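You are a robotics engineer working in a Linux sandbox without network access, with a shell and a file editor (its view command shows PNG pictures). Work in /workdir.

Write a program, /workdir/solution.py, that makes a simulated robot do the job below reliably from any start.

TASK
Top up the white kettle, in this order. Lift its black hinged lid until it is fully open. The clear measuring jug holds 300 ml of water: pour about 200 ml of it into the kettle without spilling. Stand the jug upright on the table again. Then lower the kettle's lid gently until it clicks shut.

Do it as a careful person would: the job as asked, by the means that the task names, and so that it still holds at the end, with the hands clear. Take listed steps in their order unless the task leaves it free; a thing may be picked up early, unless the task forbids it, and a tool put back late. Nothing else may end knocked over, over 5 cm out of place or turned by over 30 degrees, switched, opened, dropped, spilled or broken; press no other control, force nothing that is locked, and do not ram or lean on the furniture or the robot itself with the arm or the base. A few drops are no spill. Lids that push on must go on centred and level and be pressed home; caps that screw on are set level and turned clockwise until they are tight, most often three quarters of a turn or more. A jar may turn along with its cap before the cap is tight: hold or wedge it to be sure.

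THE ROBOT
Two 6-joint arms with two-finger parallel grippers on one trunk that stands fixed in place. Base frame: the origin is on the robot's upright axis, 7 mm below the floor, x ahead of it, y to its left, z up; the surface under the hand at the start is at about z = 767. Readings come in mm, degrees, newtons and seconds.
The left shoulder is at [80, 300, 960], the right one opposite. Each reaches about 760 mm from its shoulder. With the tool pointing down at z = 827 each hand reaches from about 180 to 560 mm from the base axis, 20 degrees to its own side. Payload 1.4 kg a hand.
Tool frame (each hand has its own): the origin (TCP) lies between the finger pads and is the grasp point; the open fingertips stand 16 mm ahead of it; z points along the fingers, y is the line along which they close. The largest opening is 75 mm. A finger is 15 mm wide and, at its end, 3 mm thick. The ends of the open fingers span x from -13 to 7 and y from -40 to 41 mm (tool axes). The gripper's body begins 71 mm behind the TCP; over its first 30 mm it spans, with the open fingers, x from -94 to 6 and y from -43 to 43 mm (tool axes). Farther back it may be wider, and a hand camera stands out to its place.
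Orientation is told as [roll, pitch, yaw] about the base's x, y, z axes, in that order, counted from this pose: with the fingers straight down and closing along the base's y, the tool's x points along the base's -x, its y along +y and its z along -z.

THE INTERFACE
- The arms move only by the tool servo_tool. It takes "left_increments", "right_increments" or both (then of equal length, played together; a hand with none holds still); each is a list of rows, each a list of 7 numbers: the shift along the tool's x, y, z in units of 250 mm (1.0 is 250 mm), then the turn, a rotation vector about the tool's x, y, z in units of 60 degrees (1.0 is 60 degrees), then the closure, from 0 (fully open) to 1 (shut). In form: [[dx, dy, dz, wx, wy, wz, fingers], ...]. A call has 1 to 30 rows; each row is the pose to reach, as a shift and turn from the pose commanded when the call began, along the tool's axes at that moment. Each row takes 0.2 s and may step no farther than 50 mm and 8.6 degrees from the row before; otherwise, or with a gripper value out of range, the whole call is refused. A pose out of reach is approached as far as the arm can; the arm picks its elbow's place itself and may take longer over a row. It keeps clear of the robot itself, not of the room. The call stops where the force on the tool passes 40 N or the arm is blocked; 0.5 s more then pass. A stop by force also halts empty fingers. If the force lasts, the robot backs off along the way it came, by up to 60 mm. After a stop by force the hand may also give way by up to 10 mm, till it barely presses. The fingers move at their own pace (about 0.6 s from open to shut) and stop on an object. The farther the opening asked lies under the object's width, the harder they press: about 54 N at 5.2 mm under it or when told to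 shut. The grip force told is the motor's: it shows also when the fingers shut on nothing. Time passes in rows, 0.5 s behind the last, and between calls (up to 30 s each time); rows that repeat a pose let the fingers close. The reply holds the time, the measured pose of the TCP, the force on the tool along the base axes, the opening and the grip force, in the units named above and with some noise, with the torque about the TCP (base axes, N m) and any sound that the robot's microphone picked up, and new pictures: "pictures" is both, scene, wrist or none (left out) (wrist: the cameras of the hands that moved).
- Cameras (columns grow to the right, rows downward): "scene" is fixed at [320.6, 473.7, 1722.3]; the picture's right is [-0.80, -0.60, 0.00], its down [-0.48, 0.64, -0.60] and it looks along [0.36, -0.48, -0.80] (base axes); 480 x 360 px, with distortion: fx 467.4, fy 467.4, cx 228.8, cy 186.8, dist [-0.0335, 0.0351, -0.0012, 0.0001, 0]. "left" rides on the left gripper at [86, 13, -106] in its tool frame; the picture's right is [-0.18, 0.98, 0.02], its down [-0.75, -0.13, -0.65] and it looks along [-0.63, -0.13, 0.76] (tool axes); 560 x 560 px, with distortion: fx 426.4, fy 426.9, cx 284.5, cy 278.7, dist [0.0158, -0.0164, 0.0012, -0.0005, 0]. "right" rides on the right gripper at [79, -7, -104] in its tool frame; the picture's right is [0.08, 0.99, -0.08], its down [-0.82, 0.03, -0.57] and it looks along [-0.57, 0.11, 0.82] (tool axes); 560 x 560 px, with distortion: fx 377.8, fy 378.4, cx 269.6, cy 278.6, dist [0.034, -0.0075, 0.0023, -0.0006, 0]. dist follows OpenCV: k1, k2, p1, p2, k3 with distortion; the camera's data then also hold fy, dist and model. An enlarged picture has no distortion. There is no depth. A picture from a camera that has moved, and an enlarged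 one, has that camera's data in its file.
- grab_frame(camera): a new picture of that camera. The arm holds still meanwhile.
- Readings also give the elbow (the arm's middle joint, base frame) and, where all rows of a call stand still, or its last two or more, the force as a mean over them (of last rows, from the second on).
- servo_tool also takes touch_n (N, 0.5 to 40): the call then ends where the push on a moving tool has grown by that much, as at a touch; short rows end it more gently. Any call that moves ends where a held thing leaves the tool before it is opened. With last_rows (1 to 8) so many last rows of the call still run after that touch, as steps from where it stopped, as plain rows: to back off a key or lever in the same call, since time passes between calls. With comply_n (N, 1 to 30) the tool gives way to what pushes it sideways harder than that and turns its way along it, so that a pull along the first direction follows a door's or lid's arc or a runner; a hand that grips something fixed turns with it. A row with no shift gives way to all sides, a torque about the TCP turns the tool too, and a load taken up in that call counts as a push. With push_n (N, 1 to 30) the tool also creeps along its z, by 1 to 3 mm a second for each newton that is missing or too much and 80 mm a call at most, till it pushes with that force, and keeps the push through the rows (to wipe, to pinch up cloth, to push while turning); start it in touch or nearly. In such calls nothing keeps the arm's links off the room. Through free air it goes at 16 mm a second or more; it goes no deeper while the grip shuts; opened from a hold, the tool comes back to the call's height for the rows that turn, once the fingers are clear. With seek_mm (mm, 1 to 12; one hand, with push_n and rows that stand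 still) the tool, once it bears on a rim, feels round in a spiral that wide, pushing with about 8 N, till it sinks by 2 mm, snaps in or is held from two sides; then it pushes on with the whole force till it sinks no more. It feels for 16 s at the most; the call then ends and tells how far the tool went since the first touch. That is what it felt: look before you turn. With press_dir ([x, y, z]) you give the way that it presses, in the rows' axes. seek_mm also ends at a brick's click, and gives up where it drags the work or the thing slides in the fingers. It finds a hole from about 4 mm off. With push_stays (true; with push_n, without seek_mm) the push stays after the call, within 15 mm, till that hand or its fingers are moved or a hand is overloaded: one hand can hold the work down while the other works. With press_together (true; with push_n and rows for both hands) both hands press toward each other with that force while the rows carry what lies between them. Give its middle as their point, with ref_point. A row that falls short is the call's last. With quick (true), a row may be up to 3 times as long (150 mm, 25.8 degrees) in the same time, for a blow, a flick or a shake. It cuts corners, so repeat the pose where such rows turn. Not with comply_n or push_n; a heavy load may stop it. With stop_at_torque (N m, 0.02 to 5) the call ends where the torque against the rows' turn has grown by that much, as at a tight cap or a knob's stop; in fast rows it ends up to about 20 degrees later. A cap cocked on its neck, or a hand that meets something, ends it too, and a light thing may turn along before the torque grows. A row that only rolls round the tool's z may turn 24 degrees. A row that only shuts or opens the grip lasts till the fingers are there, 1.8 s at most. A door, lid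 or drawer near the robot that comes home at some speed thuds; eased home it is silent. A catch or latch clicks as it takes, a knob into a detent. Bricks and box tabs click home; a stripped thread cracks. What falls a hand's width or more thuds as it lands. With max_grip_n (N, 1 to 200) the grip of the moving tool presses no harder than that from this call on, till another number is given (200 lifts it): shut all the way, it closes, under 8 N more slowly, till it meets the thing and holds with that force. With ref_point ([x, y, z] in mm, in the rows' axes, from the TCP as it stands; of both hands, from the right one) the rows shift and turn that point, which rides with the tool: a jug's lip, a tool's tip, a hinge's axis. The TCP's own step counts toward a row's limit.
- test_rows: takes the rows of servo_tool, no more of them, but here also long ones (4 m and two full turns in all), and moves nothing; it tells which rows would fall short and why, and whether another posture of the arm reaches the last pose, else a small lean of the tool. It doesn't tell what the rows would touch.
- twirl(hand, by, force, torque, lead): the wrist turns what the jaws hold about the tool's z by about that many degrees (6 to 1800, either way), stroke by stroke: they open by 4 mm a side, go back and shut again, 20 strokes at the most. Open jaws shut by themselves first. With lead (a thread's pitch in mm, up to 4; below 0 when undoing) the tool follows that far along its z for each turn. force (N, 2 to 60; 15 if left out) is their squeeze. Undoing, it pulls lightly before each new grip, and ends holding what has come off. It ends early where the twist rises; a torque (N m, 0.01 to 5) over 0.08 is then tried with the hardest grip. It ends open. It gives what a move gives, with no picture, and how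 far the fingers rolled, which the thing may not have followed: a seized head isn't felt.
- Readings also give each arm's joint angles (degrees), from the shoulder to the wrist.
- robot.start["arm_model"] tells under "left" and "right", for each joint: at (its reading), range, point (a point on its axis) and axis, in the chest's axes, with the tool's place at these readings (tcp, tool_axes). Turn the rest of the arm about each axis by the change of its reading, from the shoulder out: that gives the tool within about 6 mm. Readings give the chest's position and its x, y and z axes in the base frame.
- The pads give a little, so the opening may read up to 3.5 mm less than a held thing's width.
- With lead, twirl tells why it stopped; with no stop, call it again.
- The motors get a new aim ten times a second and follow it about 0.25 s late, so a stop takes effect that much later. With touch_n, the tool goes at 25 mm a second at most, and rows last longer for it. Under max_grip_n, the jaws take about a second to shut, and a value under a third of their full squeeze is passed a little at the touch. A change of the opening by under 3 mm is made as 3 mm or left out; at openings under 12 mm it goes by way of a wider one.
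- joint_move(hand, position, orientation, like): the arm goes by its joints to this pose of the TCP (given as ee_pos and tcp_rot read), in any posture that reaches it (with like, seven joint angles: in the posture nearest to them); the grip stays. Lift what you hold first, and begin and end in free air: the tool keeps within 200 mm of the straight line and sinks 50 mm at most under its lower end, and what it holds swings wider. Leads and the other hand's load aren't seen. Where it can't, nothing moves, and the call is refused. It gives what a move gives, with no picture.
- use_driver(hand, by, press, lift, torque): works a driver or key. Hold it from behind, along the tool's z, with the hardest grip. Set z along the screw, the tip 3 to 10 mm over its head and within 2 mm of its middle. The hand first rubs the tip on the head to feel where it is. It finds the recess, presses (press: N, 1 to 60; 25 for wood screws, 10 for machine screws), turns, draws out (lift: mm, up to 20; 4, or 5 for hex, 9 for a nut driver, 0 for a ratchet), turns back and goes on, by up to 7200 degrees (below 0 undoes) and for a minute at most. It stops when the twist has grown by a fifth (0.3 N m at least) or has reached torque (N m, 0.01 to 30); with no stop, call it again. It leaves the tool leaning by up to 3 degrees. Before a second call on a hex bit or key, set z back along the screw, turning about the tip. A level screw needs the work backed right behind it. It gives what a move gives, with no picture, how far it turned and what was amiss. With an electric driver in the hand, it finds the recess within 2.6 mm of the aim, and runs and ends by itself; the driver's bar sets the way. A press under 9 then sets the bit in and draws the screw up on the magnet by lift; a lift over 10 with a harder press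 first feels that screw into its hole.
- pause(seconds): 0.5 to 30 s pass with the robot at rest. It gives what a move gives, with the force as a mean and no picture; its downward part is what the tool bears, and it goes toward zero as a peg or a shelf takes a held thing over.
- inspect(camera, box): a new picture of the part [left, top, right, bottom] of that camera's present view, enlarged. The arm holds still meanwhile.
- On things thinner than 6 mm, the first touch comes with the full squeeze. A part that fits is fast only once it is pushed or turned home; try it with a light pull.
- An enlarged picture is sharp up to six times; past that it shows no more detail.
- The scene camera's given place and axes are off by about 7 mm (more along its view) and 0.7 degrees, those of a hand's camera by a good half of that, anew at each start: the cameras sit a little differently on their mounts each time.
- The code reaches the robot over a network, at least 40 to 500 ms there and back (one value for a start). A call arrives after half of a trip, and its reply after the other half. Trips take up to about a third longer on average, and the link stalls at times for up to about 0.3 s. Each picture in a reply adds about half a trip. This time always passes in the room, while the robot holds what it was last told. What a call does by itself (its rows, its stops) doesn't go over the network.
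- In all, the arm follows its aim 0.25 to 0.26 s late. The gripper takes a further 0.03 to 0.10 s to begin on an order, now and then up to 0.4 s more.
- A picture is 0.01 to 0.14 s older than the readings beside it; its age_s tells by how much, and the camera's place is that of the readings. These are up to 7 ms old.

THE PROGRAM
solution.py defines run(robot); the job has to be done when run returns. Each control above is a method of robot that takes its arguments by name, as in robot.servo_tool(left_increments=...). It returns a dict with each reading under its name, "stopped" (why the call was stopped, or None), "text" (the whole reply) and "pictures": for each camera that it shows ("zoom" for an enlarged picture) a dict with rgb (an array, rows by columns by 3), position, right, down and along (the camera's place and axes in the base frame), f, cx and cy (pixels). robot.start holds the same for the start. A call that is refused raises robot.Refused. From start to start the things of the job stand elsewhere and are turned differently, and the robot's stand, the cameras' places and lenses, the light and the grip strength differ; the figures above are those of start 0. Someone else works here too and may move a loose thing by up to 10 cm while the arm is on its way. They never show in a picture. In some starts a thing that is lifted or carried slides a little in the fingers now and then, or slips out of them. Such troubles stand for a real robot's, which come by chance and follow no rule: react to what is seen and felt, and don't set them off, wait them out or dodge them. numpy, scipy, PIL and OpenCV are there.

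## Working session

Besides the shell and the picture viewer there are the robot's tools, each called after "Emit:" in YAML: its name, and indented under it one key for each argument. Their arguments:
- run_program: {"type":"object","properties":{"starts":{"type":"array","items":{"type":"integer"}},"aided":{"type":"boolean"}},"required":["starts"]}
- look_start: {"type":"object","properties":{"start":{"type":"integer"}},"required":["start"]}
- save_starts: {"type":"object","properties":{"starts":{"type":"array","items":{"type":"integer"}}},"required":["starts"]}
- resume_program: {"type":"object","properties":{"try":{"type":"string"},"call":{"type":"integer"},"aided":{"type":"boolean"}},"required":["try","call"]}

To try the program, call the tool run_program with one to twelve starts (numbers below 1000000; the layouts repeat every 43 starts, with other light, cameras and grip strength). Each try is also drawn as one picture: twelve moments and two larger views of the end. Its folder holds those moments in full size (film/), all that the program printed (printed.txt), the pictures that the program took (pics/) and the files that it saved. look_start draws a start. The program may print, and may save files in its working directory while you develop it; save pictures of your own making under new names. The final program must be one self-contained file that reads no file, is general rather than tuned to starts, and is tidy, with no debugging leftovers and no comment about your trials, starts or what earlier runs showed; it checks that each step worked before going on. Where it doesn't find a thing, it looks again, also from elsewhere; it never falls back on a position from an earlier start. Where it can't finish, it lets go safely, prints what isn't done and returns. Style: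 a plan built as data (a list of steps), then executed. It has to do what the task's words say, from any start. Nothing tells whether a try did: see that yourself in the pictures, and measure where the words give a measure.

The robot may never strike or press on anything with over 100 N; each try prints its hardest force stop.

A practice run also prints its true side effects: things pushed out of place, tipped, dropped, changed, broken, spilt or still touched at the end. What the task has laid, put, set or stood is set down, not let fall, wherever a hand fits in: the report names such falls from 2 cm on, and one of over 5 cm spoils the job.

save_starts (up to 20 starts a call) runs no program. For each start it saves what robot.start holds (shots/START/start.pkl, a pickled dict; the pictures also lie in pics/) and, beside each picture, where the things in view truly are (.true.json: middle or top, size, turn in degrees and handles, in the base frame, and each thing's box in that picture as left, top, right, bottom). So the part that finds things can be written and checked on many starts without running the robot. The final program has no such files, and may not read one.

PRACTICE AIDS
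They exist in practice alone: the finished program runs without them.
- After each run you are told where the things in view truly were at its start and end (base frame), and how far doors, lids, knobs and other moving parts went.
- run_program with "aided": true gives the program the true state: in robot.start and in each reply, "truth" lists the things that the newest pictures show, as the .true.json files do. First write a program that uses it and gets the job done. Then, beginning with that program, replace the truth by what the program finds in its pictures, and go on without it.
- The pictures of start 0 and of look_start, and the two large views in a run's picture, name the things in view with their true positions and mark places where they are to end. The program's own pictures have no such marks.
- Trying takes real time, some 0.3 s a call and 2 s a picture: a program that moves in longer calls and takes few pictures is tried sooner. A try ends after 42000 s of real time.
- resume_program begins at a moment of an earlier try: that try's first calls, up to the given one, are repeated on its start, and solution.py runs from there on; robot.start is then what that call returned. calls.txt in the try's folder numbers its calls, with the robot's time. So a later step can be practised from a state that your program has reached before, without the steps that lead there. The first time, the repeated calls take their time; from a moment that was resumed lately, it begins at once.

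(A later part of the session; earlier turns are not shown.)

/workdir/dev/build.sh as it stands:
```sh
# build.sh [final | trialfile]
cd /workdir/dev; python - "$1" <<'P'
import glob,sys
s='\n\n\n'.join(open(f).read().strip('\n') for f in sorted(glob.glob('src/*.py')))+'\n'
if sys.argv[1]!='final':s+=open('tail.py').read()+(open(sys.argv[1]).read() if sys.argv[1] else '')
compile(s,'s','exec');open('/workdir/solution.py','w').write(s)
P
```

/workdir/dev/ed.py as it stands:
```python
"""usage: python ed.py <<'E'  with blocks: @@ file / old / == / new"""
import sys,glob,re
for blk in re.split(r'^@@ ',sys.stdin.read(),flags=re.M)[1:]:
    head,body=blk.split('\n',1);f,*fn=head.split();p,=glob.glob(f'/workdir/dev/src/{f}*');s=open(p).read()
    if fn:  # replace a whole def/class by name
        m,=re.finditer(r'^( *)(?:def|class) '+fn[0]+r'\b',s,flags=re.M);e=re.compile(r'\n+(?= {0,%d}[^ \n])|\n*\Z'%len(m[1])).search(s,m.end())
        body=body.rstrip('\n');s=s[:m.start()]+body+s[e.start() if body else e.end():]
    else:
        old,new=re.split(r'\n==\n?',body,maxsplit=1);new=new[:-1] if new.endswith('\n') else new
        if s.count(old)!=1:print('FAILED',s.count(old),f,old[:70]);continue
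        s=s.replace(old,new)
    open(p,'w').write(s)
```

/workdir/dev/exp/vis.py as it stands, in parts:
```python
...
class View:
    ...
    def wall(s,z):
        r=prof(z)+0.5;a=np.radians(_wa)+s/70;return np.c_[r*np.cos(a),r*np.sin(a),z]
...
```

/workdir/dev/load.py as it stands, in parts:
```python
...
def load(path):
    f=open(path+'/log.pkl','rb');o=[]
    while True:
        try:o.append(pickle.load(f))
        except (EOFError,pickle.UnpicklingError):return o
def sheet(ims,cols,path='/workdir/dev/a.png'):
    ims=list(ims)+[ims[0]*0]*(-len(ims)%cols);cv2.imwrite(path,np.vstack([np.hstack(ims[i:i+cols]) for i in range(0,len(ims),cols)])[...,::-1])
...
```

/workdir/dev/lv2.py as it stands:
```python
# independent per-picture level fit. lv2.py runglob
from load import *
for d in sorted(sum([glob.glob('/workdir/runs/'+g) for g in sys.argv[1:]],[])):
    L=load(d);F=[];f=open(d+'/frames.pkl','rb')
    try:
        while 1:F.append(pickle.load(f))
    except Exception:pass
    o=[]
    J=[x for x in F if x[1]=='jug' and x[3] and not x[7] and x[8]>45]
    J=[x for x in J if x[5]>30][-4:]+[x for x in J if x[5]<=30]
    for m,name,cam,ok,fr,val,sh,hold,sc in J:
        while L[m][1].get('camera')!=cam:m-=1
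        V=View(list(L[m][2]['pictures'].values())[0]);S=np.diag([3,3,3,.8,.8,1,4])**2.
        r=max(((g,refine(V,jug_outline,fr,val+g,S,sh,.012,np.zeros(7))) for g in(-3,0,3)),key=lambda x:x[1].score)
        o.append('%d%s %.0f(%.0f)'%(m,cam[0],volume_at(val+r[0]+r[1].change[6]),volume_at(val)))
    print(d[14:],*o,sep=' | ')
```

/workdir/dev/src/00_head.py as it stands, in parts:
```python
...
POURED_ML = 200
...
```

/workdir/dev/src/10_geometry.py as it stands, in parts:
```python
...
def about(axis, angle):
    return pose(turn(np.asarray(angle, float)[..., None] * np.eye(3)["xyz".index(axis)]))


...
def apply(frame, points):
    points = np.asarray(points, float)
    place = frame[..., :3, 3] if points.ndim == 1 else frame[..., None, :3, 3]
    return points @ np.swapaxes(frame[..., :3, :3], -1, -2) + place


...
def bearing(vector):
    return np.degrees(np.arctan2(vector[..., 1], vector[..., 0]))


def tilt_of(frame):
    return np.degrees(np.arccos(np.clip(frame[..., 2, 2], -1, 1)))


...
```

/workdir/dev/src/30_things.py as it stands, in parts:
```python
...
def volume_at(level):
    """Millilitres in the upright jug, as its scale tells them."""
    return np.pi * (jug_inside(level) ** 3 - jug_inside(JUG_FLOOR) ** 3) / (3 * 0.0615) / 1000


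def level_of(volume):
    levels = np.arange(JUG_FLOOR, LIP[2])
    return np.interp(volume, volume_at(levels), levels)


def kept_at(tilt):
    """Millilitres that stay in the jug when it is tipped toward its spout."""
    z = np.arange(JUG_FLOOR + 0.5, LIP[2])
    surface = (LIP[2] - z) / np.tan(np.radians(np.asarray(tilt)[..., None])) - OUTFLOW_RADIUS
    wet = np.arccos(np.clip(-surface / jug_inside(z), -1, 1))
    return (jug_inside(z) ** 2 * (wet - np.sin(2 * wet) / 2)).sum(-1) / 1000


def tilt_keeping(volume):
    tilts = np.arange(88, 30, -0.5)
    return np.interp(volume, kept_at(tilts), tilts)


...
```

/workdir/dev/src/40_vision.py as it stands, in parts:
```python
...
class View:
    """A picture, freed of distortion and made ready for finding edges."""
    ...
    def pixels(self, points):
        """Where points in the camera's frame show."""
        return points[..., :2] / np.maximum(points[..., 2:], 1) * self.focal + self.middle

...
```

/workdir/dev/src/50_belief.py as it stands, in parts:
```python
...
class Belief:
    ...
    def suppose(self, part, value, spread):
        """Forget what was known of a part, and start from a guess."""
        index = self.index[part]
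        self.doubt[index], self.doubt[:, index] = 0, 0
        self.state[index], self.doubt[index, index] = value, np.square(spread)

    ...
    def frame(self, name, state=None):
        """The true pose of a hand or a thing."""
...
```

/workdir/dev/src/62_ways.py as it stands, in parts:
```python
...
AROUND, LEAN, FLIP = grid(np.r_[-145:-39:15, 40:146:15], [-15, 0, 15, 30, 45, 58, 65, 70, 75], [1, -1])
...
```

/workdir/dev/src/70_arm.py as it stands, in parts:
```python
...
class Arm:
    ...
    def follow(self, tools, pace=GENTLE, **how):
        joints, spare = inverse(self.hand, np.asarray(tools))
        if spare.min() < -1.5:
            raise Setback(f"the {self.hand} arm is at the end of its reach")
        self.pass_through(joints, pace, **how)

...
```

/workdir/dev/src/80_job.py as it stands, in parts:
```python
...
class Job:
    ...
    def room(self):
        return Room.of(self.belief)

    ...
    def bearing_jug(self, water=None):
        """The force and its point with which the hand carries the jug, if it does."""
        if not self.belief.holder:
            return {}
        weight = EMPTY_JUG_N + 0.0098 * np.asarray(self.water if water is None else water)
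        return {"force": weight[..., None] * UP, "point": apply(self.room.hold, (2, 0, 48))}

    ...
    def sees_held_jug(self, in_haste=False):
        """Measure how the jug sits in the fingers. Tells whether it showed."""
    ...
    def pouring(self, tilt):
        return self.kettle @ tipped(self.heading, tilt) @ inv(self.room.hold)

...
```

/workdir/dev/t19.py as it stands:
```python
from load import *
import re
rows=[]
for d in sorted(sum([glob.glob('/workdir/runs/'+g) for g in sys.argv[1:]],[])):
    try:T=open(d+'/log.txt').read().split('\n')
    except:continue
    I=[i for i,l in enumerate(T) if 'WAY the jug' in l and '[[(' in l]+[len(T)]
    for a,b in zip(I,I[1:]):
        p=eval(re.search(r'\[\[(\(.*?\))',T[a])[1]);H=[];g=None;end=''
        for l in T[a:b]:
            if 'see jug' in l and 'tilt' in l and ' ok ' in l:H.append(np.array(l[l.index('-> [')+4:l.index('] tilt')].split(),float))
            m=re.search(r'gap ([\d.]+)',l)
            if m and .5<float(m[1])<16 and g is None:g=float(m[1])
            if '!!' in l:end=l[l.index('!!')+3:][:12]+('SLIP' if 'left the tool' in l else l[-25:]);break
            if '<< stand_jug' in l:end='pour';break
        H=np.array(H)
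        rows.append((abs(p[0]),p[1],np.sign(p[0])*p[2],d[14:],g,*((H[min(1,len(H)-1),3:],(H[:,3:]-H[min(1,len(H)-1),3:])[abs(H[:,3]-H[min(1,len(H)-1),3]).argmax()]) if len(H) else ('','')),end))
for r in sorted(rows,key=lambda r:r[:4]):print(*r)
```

```bash
cd /workdir/dev && python ed.py <<'E'
@@ 80 pour
    def pour(self):
        """Pour most of what is due, see how far the jug really leans, and tip it on for the rest.

        The flow is kept up throughout, since a trickle would run down the jug's wall.
        The arm rises as its load runs out, and that is allowed for.
        """
        self.water_before_pour = self.water_before_pour or self.water
        water, goal = self.water, self.water_before_pour - POURED_ML
        tilts = np.linspace(tilt_of(self.belief.frame("jug")), tilt_keeping(goal), 8)
        loads = np.minimum(kept_at(tilts - OVERTILT), water)
        down, back = self.pouring(tilts), self.pouring(np.linspace(tilts[-1], 35, 6))
        try:
            self.arm.follow(down, (9, 2.5), **self.bearing_jug(loads))
            self.sees_held_jug(in_haste=True)
            self.belief.suppose("level", level_of(goal), 3)
            seen, wanted = tilt_of(self.belief.frame("jug")), tilts[-1] + OVERTILT
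            rest = min(kept_at(seen), water) - kept_at(wanted)
            last = self.pouring(tilt_of(down[-1] @ self.room.hold) + wanted - seen)
            self.arm.follow(last, wait=0.4, **self.bearing_jug(loads[-1] - rest))
        finally:
            self.arm.follow(back, (24, 5), **self.bearing_jug())
@@ 30
OVERTILT = 1.8
==
OVERTILT = 2.8
@@ 62
3 * (abs(LEAN - 22) > 30)
==
5 * (abs(LEAN - 22) > 30)
E
python - <<'E'
from load import *
for t in (66,69,72,75,78):print(t,kept_at(t))
E
sed -n '/def pour(/,/def stand_jug/p' src/80_job.py; python smoke.py 0 5 26 0 && bash build.sh && python -c "
import numpy as np
r=np.random.default_rng(43);print([(int(s),int(s%43)) for s in r.integers(1000,1000000,12)])"
```

```text
66 175.2167219769017
69 126.49144719025954
72 83.98277671649974
75 48.36746055942954
78 20.831786953030054
    def pour(self):
        """Pour most of what is due, see how far the jug really leans, and tip it on for the rest.

        The flow is kept up throughout, since a trickle would run down the jug's wall.
        The arm rises as its load runs out, and that is allowed for.
        """
        self.water_before_pour = self.water_before_pour or self.water
        water, goal = self.water, self.water_before_pour - POURED_ML
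        tilts = np.linspace(tilt_of(self.belief.frame("jug")), tilt_keeping(goal), 8)
        loads = np.minimum(kept_at(tilts - OVERTILT), water)
        down, back = self.pouring(tilts), self.pouring(np.linspace(tilts[-1], 35, 6))
        try:
            self.arm.follow(down, (9, 2.5), **self.bearing_jug(loads))
            self.sees_held_jug(in_haste=True)
            self.belief.suppose("level", level_of(goal), 3)
            seen, wanted = tilt_of(self.belief.frame("jug")), tilts[-1] + OVERTILT
            rest = min(kept_at(seen), water) - kept_at(wanted)
            last = self.pouring(tilt_of(down[-1] @ self.room.hold) + wanted - seen)
            self.arm.follow(last, wait=0.4, **self.bearing_jug(loads[-1] - rest))
        finally:
            self.arm.follow(back, (24, 5), **self.bearing_jug())

    def stand_jug(self):
5:l-40/45 26:r130/30,l55/30 0:r-130/65,l-130/45,l40/45
clean 3 picks [0 1 1 1]
[(505818, 9), (652646, 35), (401905, 27), (44731, 11), (577575, 42), (21009, 25), (277299, 35), (839373, 13), (465018, 16), (587555, 3), (964753, 5), (225480, 31)]
```

```bash
cd /workdir/dev && python ed.py <<'E'
@@ 80
            self.arm.follow(back, (24, 5), **self.bearing_jug())
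==
            nearest = norm((back - self.arm.tool)[:, :3, :3], axis=(1, 2)).argmin()
            self.arm.follow(back[nearest:], (24, 5), **self.bearing_jug())
E
python smoke.py 0 5 26 && bash build.sh
```

```text
5:l-40/45 26:r130/30,l55/30
clean 2 picks [0 1 1]
```

Emit:
run_program:
  starts: [505818,652646,401905,44731,577575,21009,839373,465018,587555,964753]

```text
start 505818: the program ran to its end; ended at 346 s after 186 calls; force stops 0; side effects: none; picture: runs/043_start505818/film.png
truly, at the start (base frame, mm): kettle lid middle [588.0, 167.0, 960.0], turned to -0.0 degrees (shut 0.0, open 82.0); measuring jug middle [722.0, -94.0, 834.0], turned -99.0 degrees; kettle middle [571.0, 189.0, 860.0], turned 130.0 degrees; kettle switch middle [630.0, 269.0, 784.0], turned to -0.0 degrees (shut 0.0, open 14.0); microfibre cloth middle [624.0, -468.0, 765.0], its own corners [[448.0, -309.0, 765.0], [466.0, -632.0, 767.0], [789.0, -621.0, 765.0], [771.0, -298.0, 765.0]], 100% lying open
truly, at the end (base frame, mm): kettle lid middle [583.0, 174.0, 960.0], turned to -0.0 degrees (shut 0.0, open 82.0); measuring jug middle [580.0, -4.0, 834.0], turned -98.0 degrees; kettle middle [567.0, 197.0, 860.0], turned 127.0 degrees
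truly, parts that move: kettle lid turns from 0 (shut) to 82 (open) degrees: -0 at the start, -0 to 82 on the way, -0 at the end; kettle switch turns from 0 (shut) to 14 (open) degrees: -0 at the start, -0 to -0 on the way, 0 at the end; spray bottle trigger turns from 0 (shut) to 20 (open) degrees: -0 at the start, -0 to -0 on the way, -0 at the end
Poured 189 of 300 ml; the jug stands and the lid is shut.

start 652646: the program ran to its end; ended at 347 s after 177 calls; force stops 0; side effects: none; picture: runs/043_start652646/film.png
truly, at the start (base frame, mm): kettle lid middle [659.0, -273.0, 968.0], turned to -0.0 degrees (shut 0.0, open 82.0); measuring jug middle [486.0, -598.0, 842.0], turned 158.0 degrees; kettle middle [634.0, -287.0, 867.0], turned -149.0 degrees; tea table top top [227.0, -845.0, 769.0], turned -38.0 degrees; kettle switch middle [564.0, -217.0, 791.0], turned to -0.0 degrees (shut 0.0, open 14.0)
truly, at the end (base frame, mm): kettle lid middle [640.0, -278.0, 968.0], turned to -0.0 degrees (shut 0.0, open 82.0); measuring jug middle [502.0, -595.0, 842.0], turned 79.0 degrees; kettle middle [617.0, -293.0, 867.0], turned -146.0 degrees; tea table top top [227.0, -845.0, 769.0], turned -38.0 degrees
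truly, parts that move: kettle lid turns from 0 (shut) to 82 (open) degrees: -0 at the start, -0 to 82 on the way, -0 at the end; kettle switch turns from 0 (shut) to 14 (open) degrees: -0 at the start, -0 to -0 on the way, 0 at the end; spray bottle trigger turns from 0 (shut) to 20 (open) degrees: -0 at the start, -0 to -0 on the way, -0 at the end
Poured 202 of 286 ml; the jug stands and the lid is shut.

start 401905: the program ran to its end; ended at 225 s after 114 calls; force stops 0; side effects: none; picture: runs/043_start401905/film.png
truly, at the start (base frame, mm): kettle lid middle [542.0, 67.0, 965.0], turned to -0.0 degrees (shut 0.0, open 82.0); measuring jug middle [568.0, -162.0, 839.0], turned 124.0 degrees; kettle middle [570.0, 66.0, 865.0], turned -3.0 degrees; tea table top top [669.0, -572.0, 767.0], turned -7.0 degrees; microfibre cloth middle [575.0, -521.0, 770.0], its own corners [[432.0, -333.0, 770.0], [391.0, -654.0, 772.0], [710.0, -702.0, 770.0], [751.0, -381.0, 770.0]], 100% lying open; kettle switch middle [590.0, -32.0, 789.0], turned to -0.0 degrees (shut 0.0, open 14.0)
truly, at the end (base frame, mm): kettle lid middle [547.0, 66.0, 965.0], turned to -0.0 degrees (shut 0.0, open 82.0); measuring jug middle [568.0, -163.0, 839.0], turned 125.0 degrees; kettle middle [575.0, 64.0, 865.0], turned -2.0 degrees; tea table top top [669.0, -572.0, 767.0], turned -7.0 degrees
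truly, parts that move: kettle lid turns from 0 (shut) to 82 (open) degrees: -0 at the start, -0 to 82 on the way, -0 at the end; kettle switch turns from 0 (shut) to 14 (open) degrees: -0 at the start, -0 to -0 on the way, 0 at the end; spray bottle trigger turns from 0 (shut) to 20 (open) degrees: -0 at the start, -0 to -0 on the way, -0 at the end
Poured 181 of 291 ml; the jug stands and the lid is shut.

start 44731: the program ran to its end; ended at 218 s after 112 calls; force stops 0; side effects: none; picture: runs/043_start44731/film.png
truly, at the start (base frame, mm): kettle lid middle [431.0, -111.0, 963.0], turned to -0.0 degrees (shut 0.0, open 82.0); measuring jug middle [281.0, -465.0, 837.0], turned 50.0 degrees; kettle middle [454.0, -96.0, 862.0], turned 35.0 degrees; kettle switch middle [529.0, -161.0, 786.0], turned to -0.0 degrees (shut 0.0, open 14.0); spray bottle middle [523.0, -560.0, 897.0], turned -142.0 degrees; spray bottle trigger middle [551.0, -538.0, 986.0], turned to -0.0 degrees (shut 0.0, open 20.0); kettle base middle [662.0, -180.0, 776.0], turned -105.0 degrees
truly, at the end (base frame, mm): kettle lid middle [439.0, -105.0, 963.0], turned to -0.0 degrees (shut 0.0, open 82.0); measuring jug middle [284.0, -472.0, 837.0], turned 46.0 degrees; kettle middle [462.0, -90.0, 862.0], turned 35.0 degrees; spray bottle trigger middle [551.0, -538.0, 986.0], turned to -0.0 degrees (shut 0.0, open 20.0)
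truly, parts that move: kettle lid turns from 0 (shut) to 82 (open) degrees: -0 at the start, -0 to 82 on the way, -0 at the end; kettle switch turns from 0 (shut) to 14 (open) degrees: -0 at the start, -0 to -0 on the way, 0 at the end; spray bottle trigger turns from 0 (shut) to 20 (open) degrees: -0 at the start, -0 to -0 on the way, -0 at the end
Poured 194 of 298 ml; the jug stands and the lid is shut.

start 577575: the program ran to its end; ended at 281 s after 141 calls; force stops 0; side effects: none; picture: runs/043_start577575/film.png
truly, at the start (base frame, mm): kettle lid middle [506.0, 223.0, 966.0], turned to -0.0 degrees (shut 0.0, open 82.0); measuring jug middle [534.0, -11.0, 839.0], turned -161.0 degrees; kettle middle [519.0, 248.0, 865.0], turned 65.0 degrees; microfibre cloth middle [667.0, -430.0, 770.0], its own corners [[504.0, -259.0, 771.0], [498.0, -582.0, 772.0], [820.0, -595.0, 770.0], [827.0, -272.0, 770.0]], 100% lying open; kettle switch middle [617.0, 228.0, 789.0], turned to -0.0 degrees (shut 0.0, open 14.0); kettle base middle [729.0, 320.0, 778.0], turned -68.0 degrees
truly, at the end (base frame, mm): kettle lid middle [509.0, 224.0, 966.0], turned to -0.0 degrees (shut 0.0, open 82.0); measuring jug middle [539.0, -21.0, 839.0], turned -121.0 degrees; kettle middle [521.0, 249.0, 865.0], turned 65.0 degrees
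truly, parts that move: kettle lid turns from 0 (shut) to 82 (open) degrees: -0 at the start, -0 to 82 on the way, -0 at the end; kettle switch turns from 0 (shut) to 14 (open) degrees: -0 at the start, -0 to -0 on the way, 0 at the end; spray bottle trigger turns from 0 (shut) to 20 (open) degrees: -0 at the start, -0 to -0 on the way, -0 at the end
Poured 211 of 286 ml; the jug stands and the lid is shut.

start 21009: the program ran to its end; ended at 239 s after 115 calls; force stops 0; side effects: none; picture: runs/043_start21009/film.png
truly, at the start (base frame, mm): kettle lid middle [451.0, 45.0, 959.0], turned to -0.0 degrees (shut 0.0, open 82.0); measuring jug middle [616.0, -165.0, 833.0], turned 94.0 degrees; kettle middle [478.0, 53.0, 859.0], turned 17.0 degrees; kettle switch middle [529.0, -32.0, 783.0], turned to -0.0 degrees (shut 0.0, open 14.0); kettle base middle [702.0, 224.0, 772.0], turned -107.0 degrees; microfibre cloth middle [646.0, -522.0, 764.0], its own corners [[486.0, -349.0, 764.0], [475.0, -672.0, 766.0], [798.0, -689.0, 764.0], [808.0, -365.0, 764.0]], 100% lying open; spray bottle middle [814.0, -198.0, 894.0], turned -109.0 degrees
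truly, at the end (base frame, mm): kettle lid middle [454.0, 46.0, 959.0], turned to -0.0 degrees (shut 0.0, open 82.0); measuring jug middle [613.0, -162.0, 833.0], turned 94.0 degrees; kettle middle [481.0, 54.0, 859.0], turned 17.0 degrees; tea table top top [745.0, -564.0, 761.0], turned -1.0 degrees
truly, parts that move: kettle lid turns from 0 (shut) to 82 (open) degrees: -0 at the start, -0 to 82 on the way, -0 at the end; kettle switch turns from 0 (shut) to 14 (open) degrees: -0 at the start, -0 to -0 on the way, 0 at the end; spray bottle trigger turns from 0 (shut) to 20 (open) degrees: -0 at the start, -0 to -0 on the way, -0 at the end
Poured 192 of 288 ml; the jug stands and the lid is shut.

start 839373: the program ran to its end; ended at 439 s after 207 calls; force stops 0; side effects: none; picture: runs/043_start839373/film.png
truly, at the start (base frame, mm): kettle lid middle [576.0, 252.0, 949.0], turned to -0.0 degrees (shut 0.0, open 82.0); measuring jug middle [733.0, -65.0, 823.0], turned 117.0 degrees; kettle middle [580.0, 224.0, 848.0], turned -80.0 degrees; tea table top top [764.0, -416.0, 750.0], turned 7.0 degrees; kettle switch middle [489.0, 183.0, 772.0], turned to -0.0 degrees (shut 0.0, open 14.0); microfibre cloth middle [661.0, -389.0, 753.0], its own corners [[477.0, -240.0, 754.0], [513.0, -562.0, 755.0], [835.0, -532.0, 753.0], [798.0, -211.0, 753.0]], 100% lying open
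truly, at the end (base frame, mm): kettle lid middle [576.0, 251.0, 949.0], turned to -0.0 degrees (shut 0.0, open 82.0); measuring jug middle [558.0, 55.0, 823.0], turned 99.0 degrees; kettle middle [581.0, 223.0, 848.0], turned -80.0 degrees; tea table top top [764.0, -416.0, 750.0], turned 7.0 degrees
truly, parts that move: kettle lid turns from 0 (shut) to 82 (open) degrees: -0 at the start, -0 to 82 on the way, -0 at the end; kettle switch turns from 0 (shut) to 14 (open) degrees: -0 at the start, -0 to -0 on the way, 0 at the end; spray bottle trigger turns from 0 (shut) to 20 (open) degrees: -0 at the start, -0 to -0 on the way, -0 at the end
pour, and stand the jug: the right arm doesn't reach its goal
Poured 197 of 291 ml; the jug stands and the lid is shut.

start 465018: the program ran to its end; ended at 290 s after 152 calls; force stops 0; side effects: none; picture: runs/043_start465018/film.png
truly, at the start (base frame, mm): kettle lid middle [578.0, 100.0, 961.0], turned to -0.0 degrees (shut 0.0, open 82.0); measuring jug middle [372.0, -88.0, 835.0], turned 31.0 degrees; kettle middle [556.0, 118.0, 860.0], turned 142.0 degrees; spray bottle middle [543.0, -352.0, 895.0], turned -135.0 degrees; kettle switch middle [597.0, 209.0, 784.0], turned to -0.0 degrees (shut 0.0, open 14.0); microfibre cloth middle [245.0, -533.0, 765.0], its own corners [[228.0, -297.0, 766.0], [17.0, -543.0, 767.0], [258.0, -758.0, 766.0], [469.0, -513.0, 765.0]], 100% lying open
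truly, at the end (base frame, mm): kettle lid middle [584.0, 111.0, 961.0], turned to -0.0 degrees (shut 0.0, open 82.0); measuring jug middle [374.0, -87.0, 835.0], turned 30.0 degrees; kettle middle [563.0, 129.0, 860.0], turned 140.0 degrees; spray bottle trigger middle [568.0, -326.0, 984.0], turned to -0.0 degrees (shut 0.0, open 20.0)
truly, parts that move: kettle lid turns from 0 (shut) to 82 (open) degrees: -0 at the start, -0 to 82 on the way, -0 at the end; kettle switch turns from 0 (shut) to 14 (open) degrees: -0 at the start, -0 to -0 on the way, 0 at the end; spray bottle trigger turns from 0 (shut) to 20 (open) degrees: -0 at the start, -0 to -0 on the way, -0 at the end
Poured 225 of 283 ml; the jug stands and the lid is shut.

start 587555: the program ran to its end; ended at 280 s after 140 calls; force stops 0; side effects: none; picture: runs/043_start587555/film.png
truly, at the start (base frame, mm): kettle lid middle [595.0, 100.0, 960.0], turned to -0.0 degrees (shut 0.0, open 82.0); measuring jug middle [463.0, -69.0, 834.0], turned -173.0 degrees; kettle middle [610.0, 76.0, 859.0], turned -57.0 degrees; tea table top top [387.0, -546.0, 761.0], turned -42.0 degrees; microfibre cloth middle [340.0, -450.0, 764.0], its own corners [[332.0, -214.0, 765.0], [112.0, -451.0, 766.0], [345.0, -675.0, 764.0], [565.0, -438.0, 764.0]], 100% lying open; spray bottle middle [797.0, -272.0, 896.0], turned -176.0 degrees; sponge middle [712.0, -593.0, 777.0]
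truly, at the end (base frame, mm): kettle lid middle [598.0, 99.0, 960.0], turned to -0.0 degrees (shut 0.0, open 82.0); measuring jug middle [475.0, -57.0, 834.0], turned 88.0 degrees; kettle middle [612.0, 74.0, 859.0], turned -58.0 degrees; tea table top top [387.0, -546.0, 761.0], turned -42.0 degrees
truly, parts that move: kettle lid turns from 0 (shut) to 82 (open) degrees: -0 at the start, -0 to 82 on the way, -0 at the end; spray bottle trigger turns from 0 (shut) to 20 (open) degrees: -0 at the start, -0 to -0 on the way, -0 at the end; kettle switch turns from 0 (shut) to 14 (open) degrees: -0 at the start, -0 to -0 on the way, 0 at the end
Poured 218 of 282 ml; the jug stands and the lid is shut.

start 964753: the program ran to its end; ended at 339 s after 147 calls; force stops 0; side effects: none; picture: runs/043_start964753/film.png
truly, at the start (base frame, mm): kettle lid middle [497.0, 306.0, 952.0], turned to -0.0 degrees (shut 0.0, open 82.0); measuring jug middle [535.0, -26.0, 826.0], turned 167.0 degrees; kettle middle [490.0, 279.0, 851.0], turned -105.0 degrees; kettle switch middle [390.0, 280.0, 775.0], turned to -0.0 degrees (shut 0.0, open 14.0); microfibre cloth middle [699.0, -449.0, 756.0], its own corners [[522.0, -292.0, 757.0], [543.0, -615.0, 758.0], [866.0, -600.0, 757.0], [845.0, -277.0, 756.0]], 100% lying open; kettle base middle [698.0, 301.0, 765.0], turned -123.0 degrees
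truly, at the end (base frame, mm): kettle lid middle [499.0, 305.0, 952.0], turned to -0.0 degrees (shut 0.0, open 82.0); measuring jug middle [545.0, -30.0, 826.0], turned 158.0 degrees; kettle middle [491.0, 278.0, 851.0], turned -105.0 degrees; kettle switch middle [391.0, 281.0, 775.0], turned to 0.0 degrees (shut 0.0, open 14.0)
truly, parts that move: kettle lid turns from 0 (shut) to 82 (open) degrees: -0 at the start, -0 to 82 on the way, -0 at the end; kettle switch turns from 0 (shut) to 14 (open) degrees: -0 at the start, -0 to -0 on the way, 0 at the end; spray bottle trigger turns from 0 (shut) to 20 (open) degrees: -0 at the start, -0 to -0 on the way, -0 at the end
pour, and stand the jug: no arm reaches the kettle's mouth
Poured 202 of 286 ml; the jug stands and the lid is shut.
```

```bash
cd /workdir/dev && python t18.py '043*' | cut -c1-110; python t19.py '043*'; python lv2.py '043*'; for s in 839373 964753; do grep -h -E "WAY|!!" ../runs/043_start$s/log.txt; done
```

```text
043_start21009  287.5   70.5   75.0   74.7    0.9    2.4   96.0 poured 191 44 [(17.4, 80), (16.9, 80)]
043_start401905  290.7   71.2   74.2   74.5    0.2    2.4  109.8 poured 181 43 [(18.6, 80), (18.7, 80)]
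043_start44731  297.3   69.9   74.4   74.0   -0.0    2.6  103.7 poured 194 45 [(17.7, 80), (17.9, 80)]
043_start465018  283.4   72.4   75.4   75.0    1.8    2.3   58.6 poured 225 65 [(12.1, 100), (12.0, 100)]
043_start505818  299.7   68.4   75.2   73.8   -1.0    2.7  110.6 poured 189 98 [(18.8, 132), (18.8, 132)]
043_start577575  285.8   70.9   74.6   74.9   -0.6    2.7   74.6 poured 211 70 [(13.6, 106), (14.1, 106)]
043_start587555  282.6   71.7   75.6   75.1   -0.0    2.6   64.7 poured 218 71 [(13.1, 107), (12.8, 107)]
043_start652646  285.8   70.8   75.3   74.9    0.4    2.4   83.7 poured 202 89 [(15.5, 125), (15.3, 125)]
043_start839373  290.7   69.5   76.1   74.5    0.2    3.1   93.7 poured 197 132 [(16.7, 170), (16.6, 170)]
043_start964753  286.7   71.1   75.2   74.8   -0.1    3.3   84.5 poured 202 75 [(15.6, 112), (15.4, 112)]
[2] [75.1] [ 88.  -13.5] 15.5
[1] [70.6] [ 88.  -11.7] 11.5
[1, 2] [70.6 75.1] [ 88.  -11.9 -14.3] 8.5
[0, 2] [289.   75.1] [88.   2.5 -5.3] 8.6
[2, 5] [75.1  2.6] [ 88.  -16.4  15. ] 14.9
[1, 2, 5] [70.6 75.1  2.6] [ 88.  -11.9 -14.3   0.3] 8.5
40 30 -1 043_start577575 3.8 [-0.3  1.6 -3.1] [ 0.8  0.3 -0.4] pour
40 30 1 043_start577575 5.0 [-0.4  0.5  1.3] [ 0.2 -0.1  0.1] 
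40 45 -1 043_start401905 6.0 [-0.2  0.7  2.7] [0.8 0.3 0.5] pour
40 45 -1 043_start505818 6.5 [ 1.9  0.  -3.6] [ 0.6 -0.1 -0.3] pour
40 45 -1 043_start587555 6.8 [ 0.5 -0.6  7.5] [-0.5  0.5 -0.5] pour
40 45 -1 043_start652646 6.2 [0.1 0.2 3.1] [-0.3 -0.2  0.4] pour
40 45 -1 043_start839373 6.5 [-0.8 -0.4  5.1] [-6.3  0.   3.3] pour
40 45 1 043_start964753 6.7 [-1.8  1.6  2.3] [-0.3 -0.2 -0.7] aim_jug Setbches the kettle's mouth")
40 45 1 043_start964753 7.1 [ 0.3 -0.   1.4] [-0.4  0.5  1.6] pour
55 45 -1 043_start465018 7.4 [ 0.3  1.1 -0.8] [ 1.  -0.3 -0.2] pour
85 30 1 043_start652646 5.2 [ 0.3  0.2 -4. ] [-0.2 -0.3  1.5] 
85 30 1 043_start839373 5.0 [-0.2  0.6 -3.9] [-0.2  0.5  1.7] 
130 30 1 043_start21009 4.4 [-0.8  0.2  1.8] [  8.2   0.6 -12.1] pour
130 30 1 043_start587555 4.4 [-0.8  0.7  4.2] [-0.3  0.2 -1.4] 
130 45 1 043_start44731 6.1 [ 0.1  0.5 -1.2] [ 5.4 -0.4 -4.9] pour
130 65 1 043_start505818 5.0 [-1.5  0.4  8.5] [-0.9 -0.4  0.2] 
130 65 1 043_start839373 7.9 [ 1.2 -0.7  5.1] [-0.2  0.  -4.2] bring_jug Se doesn't reach its goal")
130 65 1 043_start839373 6.8 [ 0.6 -0.9  0.9] [ 0.3 -0.2  0.4] 
043_start21009 | 38r 292(287) | 40s 281(286) | 41r 292(287) | 43s 280(286) | 79r 100(100) | 80s 88(96)
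043_start401905 | 37r 291(291) | 39s 289(291) | 40r 290(291) | 42s 288(291) | 79r 110(109) | 80s 108(109)
043_start44731 | 39r 292(297) | 41s 304(297) | 42r 298(297) | 44s 297(297) | 79r 90(102) | 80s 105(103)
043_start465018 | 59r 278(283) | 61s 280(283) | 62r 282(283) | 64s 278(282) | 99r 60(59) | 100s 56(58)
043_start505818 | 94s 304(301) | 95l 296(300) | 97s 304(301) | 98l 294(300) | 131l 107(111) | 132s 113(111)
043_start577575 | 66s 286(286) | 67l 280(286) | 69s 286(286) | 70l 280(286) | 105l 72(71) | 106s 82(74)
043_start587555 | 67s 274(282) | 68l 287(282) | 70s 274(282) | 71l 296(282) | 106l 68(67) | 107s 53(64)
043_start652646 | 83r 292(286) | 85s 286(286) | 86r 296(286) | 88s 282(286) | 124r 81(85) | 125s 82(84)
043_start839373 | 108s 281(292) | 126l 310(292) | 128s 289(292) | 129l 281(291) | 169l 93(94) | 170s 68(94)
043_start964753 | 67s 278(280) | 71s 279(280) | 72l 283(286) | 74s 280(285) | 111l 86(86) | 112s 78(84)
[10] WAY the kettle 0.9 None []
[10] WAY the lid 0.3 left [25, -1, 45]
[33] WAY the jug 15.2 right [[(130, 65, 1)], array([520.,  33.,  97.])]
[53] !! bring_jug Setback("the right arm doesn't reach its goal")
[54] WAY the table 3.9 right [array([735., -81., 137.])]
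[73] WAY the jug 16.9 right [[(130, 65, 1)], array([531.,  37., 117.])]
[103] WAY the jug 3.6 left [[(85, 30, 1)], array([535.,  39.,  94.])]
[126] WAY the jug 1.0 left [[(40, 45, -1)]]
[137] WAY the kettle's mouth 0.6 left [-80]
[156] WAY the table 0.0 left [array([537.,  40.,  95.])]
[170] WAY the lid 0.4 left [30, -1, 45]
[187] WAY the knob 0.4 left [40, 55]
[10] WAY the kettle 3.5 None []
[10] WAY the lid 2.9 left [60, -1, 45]
[33] WAY the jug 3.6 None []
[33] WAY the jug 3.6 left [[(-40, 45, -1)]]
[47] !! aim_jug Setback("no arm reaches the kettle's mouth")
[48] WAY the table 1.0 left [array([558., -33., 157.])]
[69] WAY the jug 3.4 None []
[69] WAY the jug 3.4 left [[(-40, 45, -1)]]
[80] WAY the kettle's mouth 4.1 left [30]
[99] WAY the table 0.0 left [array([565., -36., 158.])]
[112] WAY the lid 2.9 left [60, -1, 45]
[127] WAY the knob 0.0 left [100, 70]
```

```bash
cd /workdir/dev && for s in 401905 465018 587555 505818; do echo $s; awk '/>> aim_jug/{f=1} />> lower_lid/{f=0} f' ../runs/043_start$s/log.txt | grep -E "see jug" | cut -c1-150; done
```

```text
401905
[52]  see jug right ok 0.32/27 0.27/23 [0.3 0.4 1.1 0.3 0.2 0.6 0. ] -> [1.4 0.1 0.4 0.1 0.7 3.1] tilt 34.9
[52]  see jug scene ok 0.41/61 [-1.4  1.  -1.  -0.3 -0.3 -0.7  0. ] -> [ 1.3  0.6  0.4 -0.2  0.7  2.9] tilt 35.0
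[58]  see jug right ok 0.37/31 0.37/31 [-0.6  0.3  0.6  0.1  0.2  0.4  0. ] -> [1.2 0.9 0.7 0.1 0.8 3.3] tilt 50.3
[58]  see jug scene ok 0.34/50 [ 2.  -3.7  3.1  0.3  0.4 -0.2 -0. ] -> [ 1.4 -0.2  0.8  0.2  0.8  3.2] tilt 50.1
[64]  see jug right ok 0.46/39 0.43/36 [ 0.2 -0.1  0.1 -0.2 -0.2  0.2 -0. ] -> [1.4 0.1 0.9 0.  0.8 3.4] tilt 72.0
[64]  see jug scene ok 0.38/58 [-1.  -1.3  2.1  0.7  1.5 -0.3 -0. ] -> [ 1.7 -0.8  0.9  0.6  1.   3.2] tilt 71.3
[71]  see jug right ok 0.37/31 0.42/36 [ 0.7  0.  -0.3 -0.2 -0.1 -0.1 -0. ] -> [ 1.8 -0.8  0.7  0.4  1.   3.2] tilt 0.2
[71]  see jug scene ok 0.41/53 [ 2.  -2.1 -0.3 -0.4 -0.4  0.6 -0. ] -> [ 1.9 -0.9  0.6  0.2  0.9  3.4] tilt 0.3
[80]  see jug right ok 0.41/84 0.41/84 [-0.8 -2.3 -1.3  0.3  0.1  1.8  2.5] -> [ 576.1 -176.8  123.7] 18.6
[80]  see jug scene ok 0.43/65 0.44/67 [-1.2  1.6  0.1 -0.3  0.1  0.1  0. ] -> [ 575.8 -177.9  123.8] 18.7
465018
[73]  see jug right ok 0.32/26 0.36/29 [-0.4  0.4  0.3 -0.3  0.3 -0.1  0. ] -> [ 0.4  1.1  1.  -0.   1.1 -1. ] tilt 34.7
[73]  see jug scene ok 0.33/45 [-2.7  0.5 -5.5 -1.1  0.2  2.  -0. ] -> [-0.1  2.1  0.9 -0.1  1.  -0.5] tilt 34.6
[79]  see jug right ok 0.30/24 0.35/28 [ 1.4 -0.4  0.2 -0.2 -0.2 -0.6  0. ] -> [ 0.2  2.2  1.1 -0.1  0.8 -1. ] tilt 50.7
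[79]  see jug scene ok 0.30/43 [ 2.9  1.1 -4.5 -0.6 -1.6  1.4  0. ] -> [-0.3  2.7  1.   0.5  0.5 -0.7] tilt 51.5
[85]  see jug right ok 0.32/26 0.38/30 [-0.   1.3  2.1  1.2 -0.3 -0.4 -0. ] -> [-0.3  2.1  1.8  1.3  0.8 -1. ] tilt 72.3
[85]  see jug scene ok 0.36/58 [ 1.  -0.3 -3.  -0.6 -0.2  0.6 -0. ] -> [-0.4  2.4  1.6  1.3  0.7 -0.9] tilt 72.5
[91]  see jug right ok 0.29/24 0.26/22 [-1.1 -0.6  0.8  0.   0.3 -0.2  0. ] -> [-0.4  2.   2.   1.   0.8 -1.1] tilt 0.7
[91]  see jug scene ok 0.40/41 [-0.9 -1.5 -0.3 -0.3  0.6  0.1  0. ] -> [-0.3  2.1  2.   0.7  0.9 -1. ] tilt 1.1
[100]  see jug right ok 0.45/94 0.45/93 [-0.2 -0.6 -0.7  0.1  0.5  0.9  2.9] -> [370.3 -98.7  30. ] 12.1
[100]  see jug scene ok 0.52/100 0.52/101 [-0.7  0.6 -0.5  0.  -0.2 -0.2 -0.2] -> [369.7 -98.6  29.9] 12.0
587555
[80]  see jug left ok 0.48/46 0.46/43 [-1.2  2.3  0.6 -0.5  0.2 -0.2  0. ] -> [-1.2  1.4  0.1  0.5 -0.5  7.3] tilt 35.2
[80]  see jug scene ok 0.33/34 [-2.8 -6.7 -0.3 -0.1  0.4 -0.1 -0. ] -> [-1.4  0.4 -0.1  0.5 -0.5  7.4] tilt 34.9
[86]  see jug left ok 0.44/42 0.44/42 [-1.   1.6  0.6 -0.5  0.2 -0.7  0. ] -> [-1.3  1.2  0.1  0.5 -0.3  6.8] tilt 50.8
[86]  see jug scene ok 0.21/31 [-3.9 -1.2 -2.9  0.1  1.1 -0.1 -0. ] -> [-1.3  1.  -0.3  0.6 -0.2  6.8] tilt 50.2
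[91]  see jug left ok 0.47/45 0.47/45 [-0.4  1.1  0.6 -0.6 -0.1 -0.3  0. ] -> [-1.2  1.9 -0.   0.3 -0.1  6.6] tilt 71.7
[91]  see jug scene ok 0.23/33 [-3.  -2.7 -2.3 -0.   0.5  0.5  0. ] -> [-1.4  1.7 -0.4  0.3 -0.1  6.8] tilt 71.4
[98]  see jug left ok 0.39/38 0.36/35 [-0.4  0.8  0.6 -0.3 -0.   0.2 -0. ] -> [-1.4  2.4 -0.1  0.2 -0.1  6.9] tilt 0.7
[98]  see jug scene ok 0.36/50 [ 3.5 -3.1 -3.5 -0.1 -0.5  0.4  0. ] -> [-1.5  1.9 -0.5  0.  -0.1  7. ] tilt 1.0
[107]  see jug left ok 0.41/77 0.42/79 [-2.2 -1.8  0.2  0.6  0.1  2.3 -2.1] -> [475.  -72.3  89.5] 13.1
[107]  see jug scene ok 0.45/87 0.42/82 [ 3.6 -2.8 -0.6  0.  -0.  -0.7 -0.5] -> [476.5 -69.9  89.1] 12.8
505818
[106]  see jug left ok 0.50/47 0.49/47 [ 0.2 -0.7  1.5  0.3 -0.6  0.2  0. ] -> [ 0.7  1.7  3.7  2.2 -0.1 -3.4] tilt 36.0
[106]  see jug scene ok 0.29/45 [-0.8 -4.9 -6.3 -0.8  0.6 -1.4 -0. ] -> [ 0.6  1.3  3.1  2.1 -0.1 -3.9] tilt 35.6
[112]  see jug left ok 0.47/45 0.48/45 [ 0.3  0.1  1.1  0.3 -0.2  0.4  0. ] -> [ 0.7  1.3  3.7  2.3 -0.2 -3.6] tilt 50.0
[112]  see jug scene ok 0.25/39 [-2.2 -1.5 -1.3 -0.3  0.3 -0.9 -0. ] -> [ 0.6  1.1  3.6  2.2 -0.2 -3.9] tilt 49.7
[117]  see jug left ok 0.46/44 0.46/44 [-0.   0.4  0.8  0.3 -0.   0.1  0. ] -> [ 0.6  1.   4.   2.5 -0.1 -3.9] tilt 68.3
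[117]  see jug scene ok 0.28/44 [-2.7 -2.9 -0.8 -0.7  0.8 -0.7 -0. ] -> [ 0.6  1.   4.   2.1 -0.  -4.1] tilt 67.8
[123]  see jug left ok 0.47/45 0.48/46 [-0.   0.2  0.3  0.3 -0.   0.3  0. ] -> [ 0.6  0.9  4.1  2.4  0.  -3.9] tilt 0.3
[123]  see jug scene ok 0.43/64 [ 0.6  2.6 -1.5 -0.7 -0.2 -0.1 -0. ] -> [ 0.4  1.7  4.   2.2 -0.1 -3.9] tilt 0.1
[132]  see jug left ok 0.47/91 0.47/90 [-5.  -2.7  0.1 -0.6 -0.1  1.1 -4.7] -> [594.3   7.1 -97. ] 18.8
[132]  see jug scene ok 0.47/98 0.48/100 [ 1.1  1.   0.8  0.3 -0.4 -0.8  0. ] -> [594.7   6.3 -97.6] 18.8
```

```bash
cd /workdir/dev && cat pic.py lv2.py; sed -n '/def glass_outline/,/def finger_outline/p' src/35_outlines.py
```

```text
from load import *
d=glob.glob('/workdir/runs/'+sys.argv[1])[-1];L=load(d);cols,w=int(sys.argv[2]),int(sys.argv[3]);ims=[];F=[]
try:
    f=open(d+'/fits.pkl','rb')
    while 1:F.append(pickle.load(f))
except Exception:pass
for n in sys.argv[4:]:
    for p in L[abs(int(n))][2]['pictures'].values():
        V=View(p);im=V.rgb;k=w/max(im.shape);im=cv2.resize(im,None,fx=k,fy=k,interpolation=cv2.INTER_AREA if k<1 else cv2.INTER_CUBIC);o=np.zeros((w,w,3),'u1');o[:im.shape[0],:im.shape[1]]=im;cv2.putText(o,n,(3,14),0,.5,(255,255,0));ims.append(o)
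        for m,name,ok,out,faint in F:
            if m==int(n):
                P=V.pixels(out[:,:2])
                for a,b in (P[V.holds(P.mean(1))]+.5)*k-.5:cv2.line(o,tuple(((a*.7+b*.3)*8).astype(int)),tuple(((a*.3+b*.7)*8).astype(int)),(0,255,0) if ok else (255,0,0),1,cv2.LINE_AA,3)
sheet(ims,cols)
# independent per-picture level fit. lv2.py runglob
from load import *
for d in sorted(sum([glob.glob('/workdir/runs/'+g) for g in sys.argv[1:]],[])):
    L=load(d);F=[];f=open(d+'/frames.pkl','rb')
    try:
        while 1:F.append(pickle.load(f))
    except Exception:pass
    o=[]
    J=[x for x in F if x[1]=='jug' and x[3] and not x[7] and x[8]>45]
    J=[x for x in J if x[5]>30][-4:]+[x for x in J if x[5]<=30]
    for m,name,cam,ok,fr,val,sh,hold,sc in J:
        while L[m][1].get('camera')!=cam:m-=1
        V=View(list(L[m][2]['pictures'].values())[0]);S=np.diag([3,3,3,.8,.8,1,4])**2.
        r=max(((g,refine(V,jug_outline,fr,val+g,S,sh,.012,np.zeros(7))) for g in(-3,0,3)),key=lambda x:x[1].score)
        o.append('%d%s %.0f(%.0f)'%(m,cam[0],volume_at(val+r[0]+r[1].change[6]),volume_at(val)))
    print(d[14:],*o,sep=' | ')
def glass_outline(eye, level):
    """The jug without its water, which doesn't tip with it."""
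    marks = [ring(jug_inside(z) + 3.3, z - 0.5, RED, -111.3, -101.3 if step % 2 else -94.4, 3 - step % 2)
             for step, z in enumerate(level_of(np.arange(250, 1001, 125)))]
    grip = handle([(61, 131.4), (97.4, 132.3), (93.9, 34)], 20.7, 4.7, 11.3, eye)
    return np.vstack([ring(59.3, 143.4, count=64, spout=12.2, width=17.1), jug_wall(eye), *grip, *marks])


def jug_outline(eye, level):
    return np.vstack([glass_outline(eye, level), jug_water(eye, level)])


def finger_outline(eye, gap):
```

```bash
cd /workdir/dev && sed -n '/def jug_water/,/^def /p' src/35_outlines.py; cat > t24.py <<'E'
from load import *
ims=[]
for run,calls in (('043_start465018',(59,99)),('043_start587555',(68,106)),('043_start401905',(37,79)),('043_start505818',(95,131))):
    d='/workdir/runs/'+run;L=load(d);F=[];f=open(d+'/frames.pkl','rb')
    try:
        while 1:F.append(pickle.load(f))
    except Exception:pass
    for c in calls:
        V=View(list(L[c][2]['pictures'].values())[0]);x=[x for x in F if x[0] in (c,c+1) and x[1]=='jug' and x[2]!='scene'][0]
        fr=x[4];eye=inv(fr)[:3,3];G=fr@about('z',bearing(eye))
        yy,zz=np.meshgrid(np.linspace(-75,75,380),np.linspace(110,-60,430))
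        P=V.pixels(apply(G,np.stack([0*yy,yy,zz],-1).reshape(-1,3))).reshape(430,380,2).astype('f4')
        im=cv2.remap(V.rgb,P,None,cv2.INTER_CUBIC);im=cv2.normalize(im,None,0,255,cv2.NORM_MINMAX);cv2.putText(im,'%s %.0f'%(run[9:],volume_at(x[5])),(3,14),0,.5,(255,255,0));ims.append(im)
sheet(ims[::2]+ims[1::2],4)
E
python t24.py
```

```text
def jug_water(eye, level):
    near = bearing(eye)
    return np.vstack([ring(jug_inside(level), level, BLUE, near + 80, near + 280, 28),
                      ring(jug_inside(level), level, ANY, near - 80, near + 80, 20)])


def jug_body(eye, level):
```

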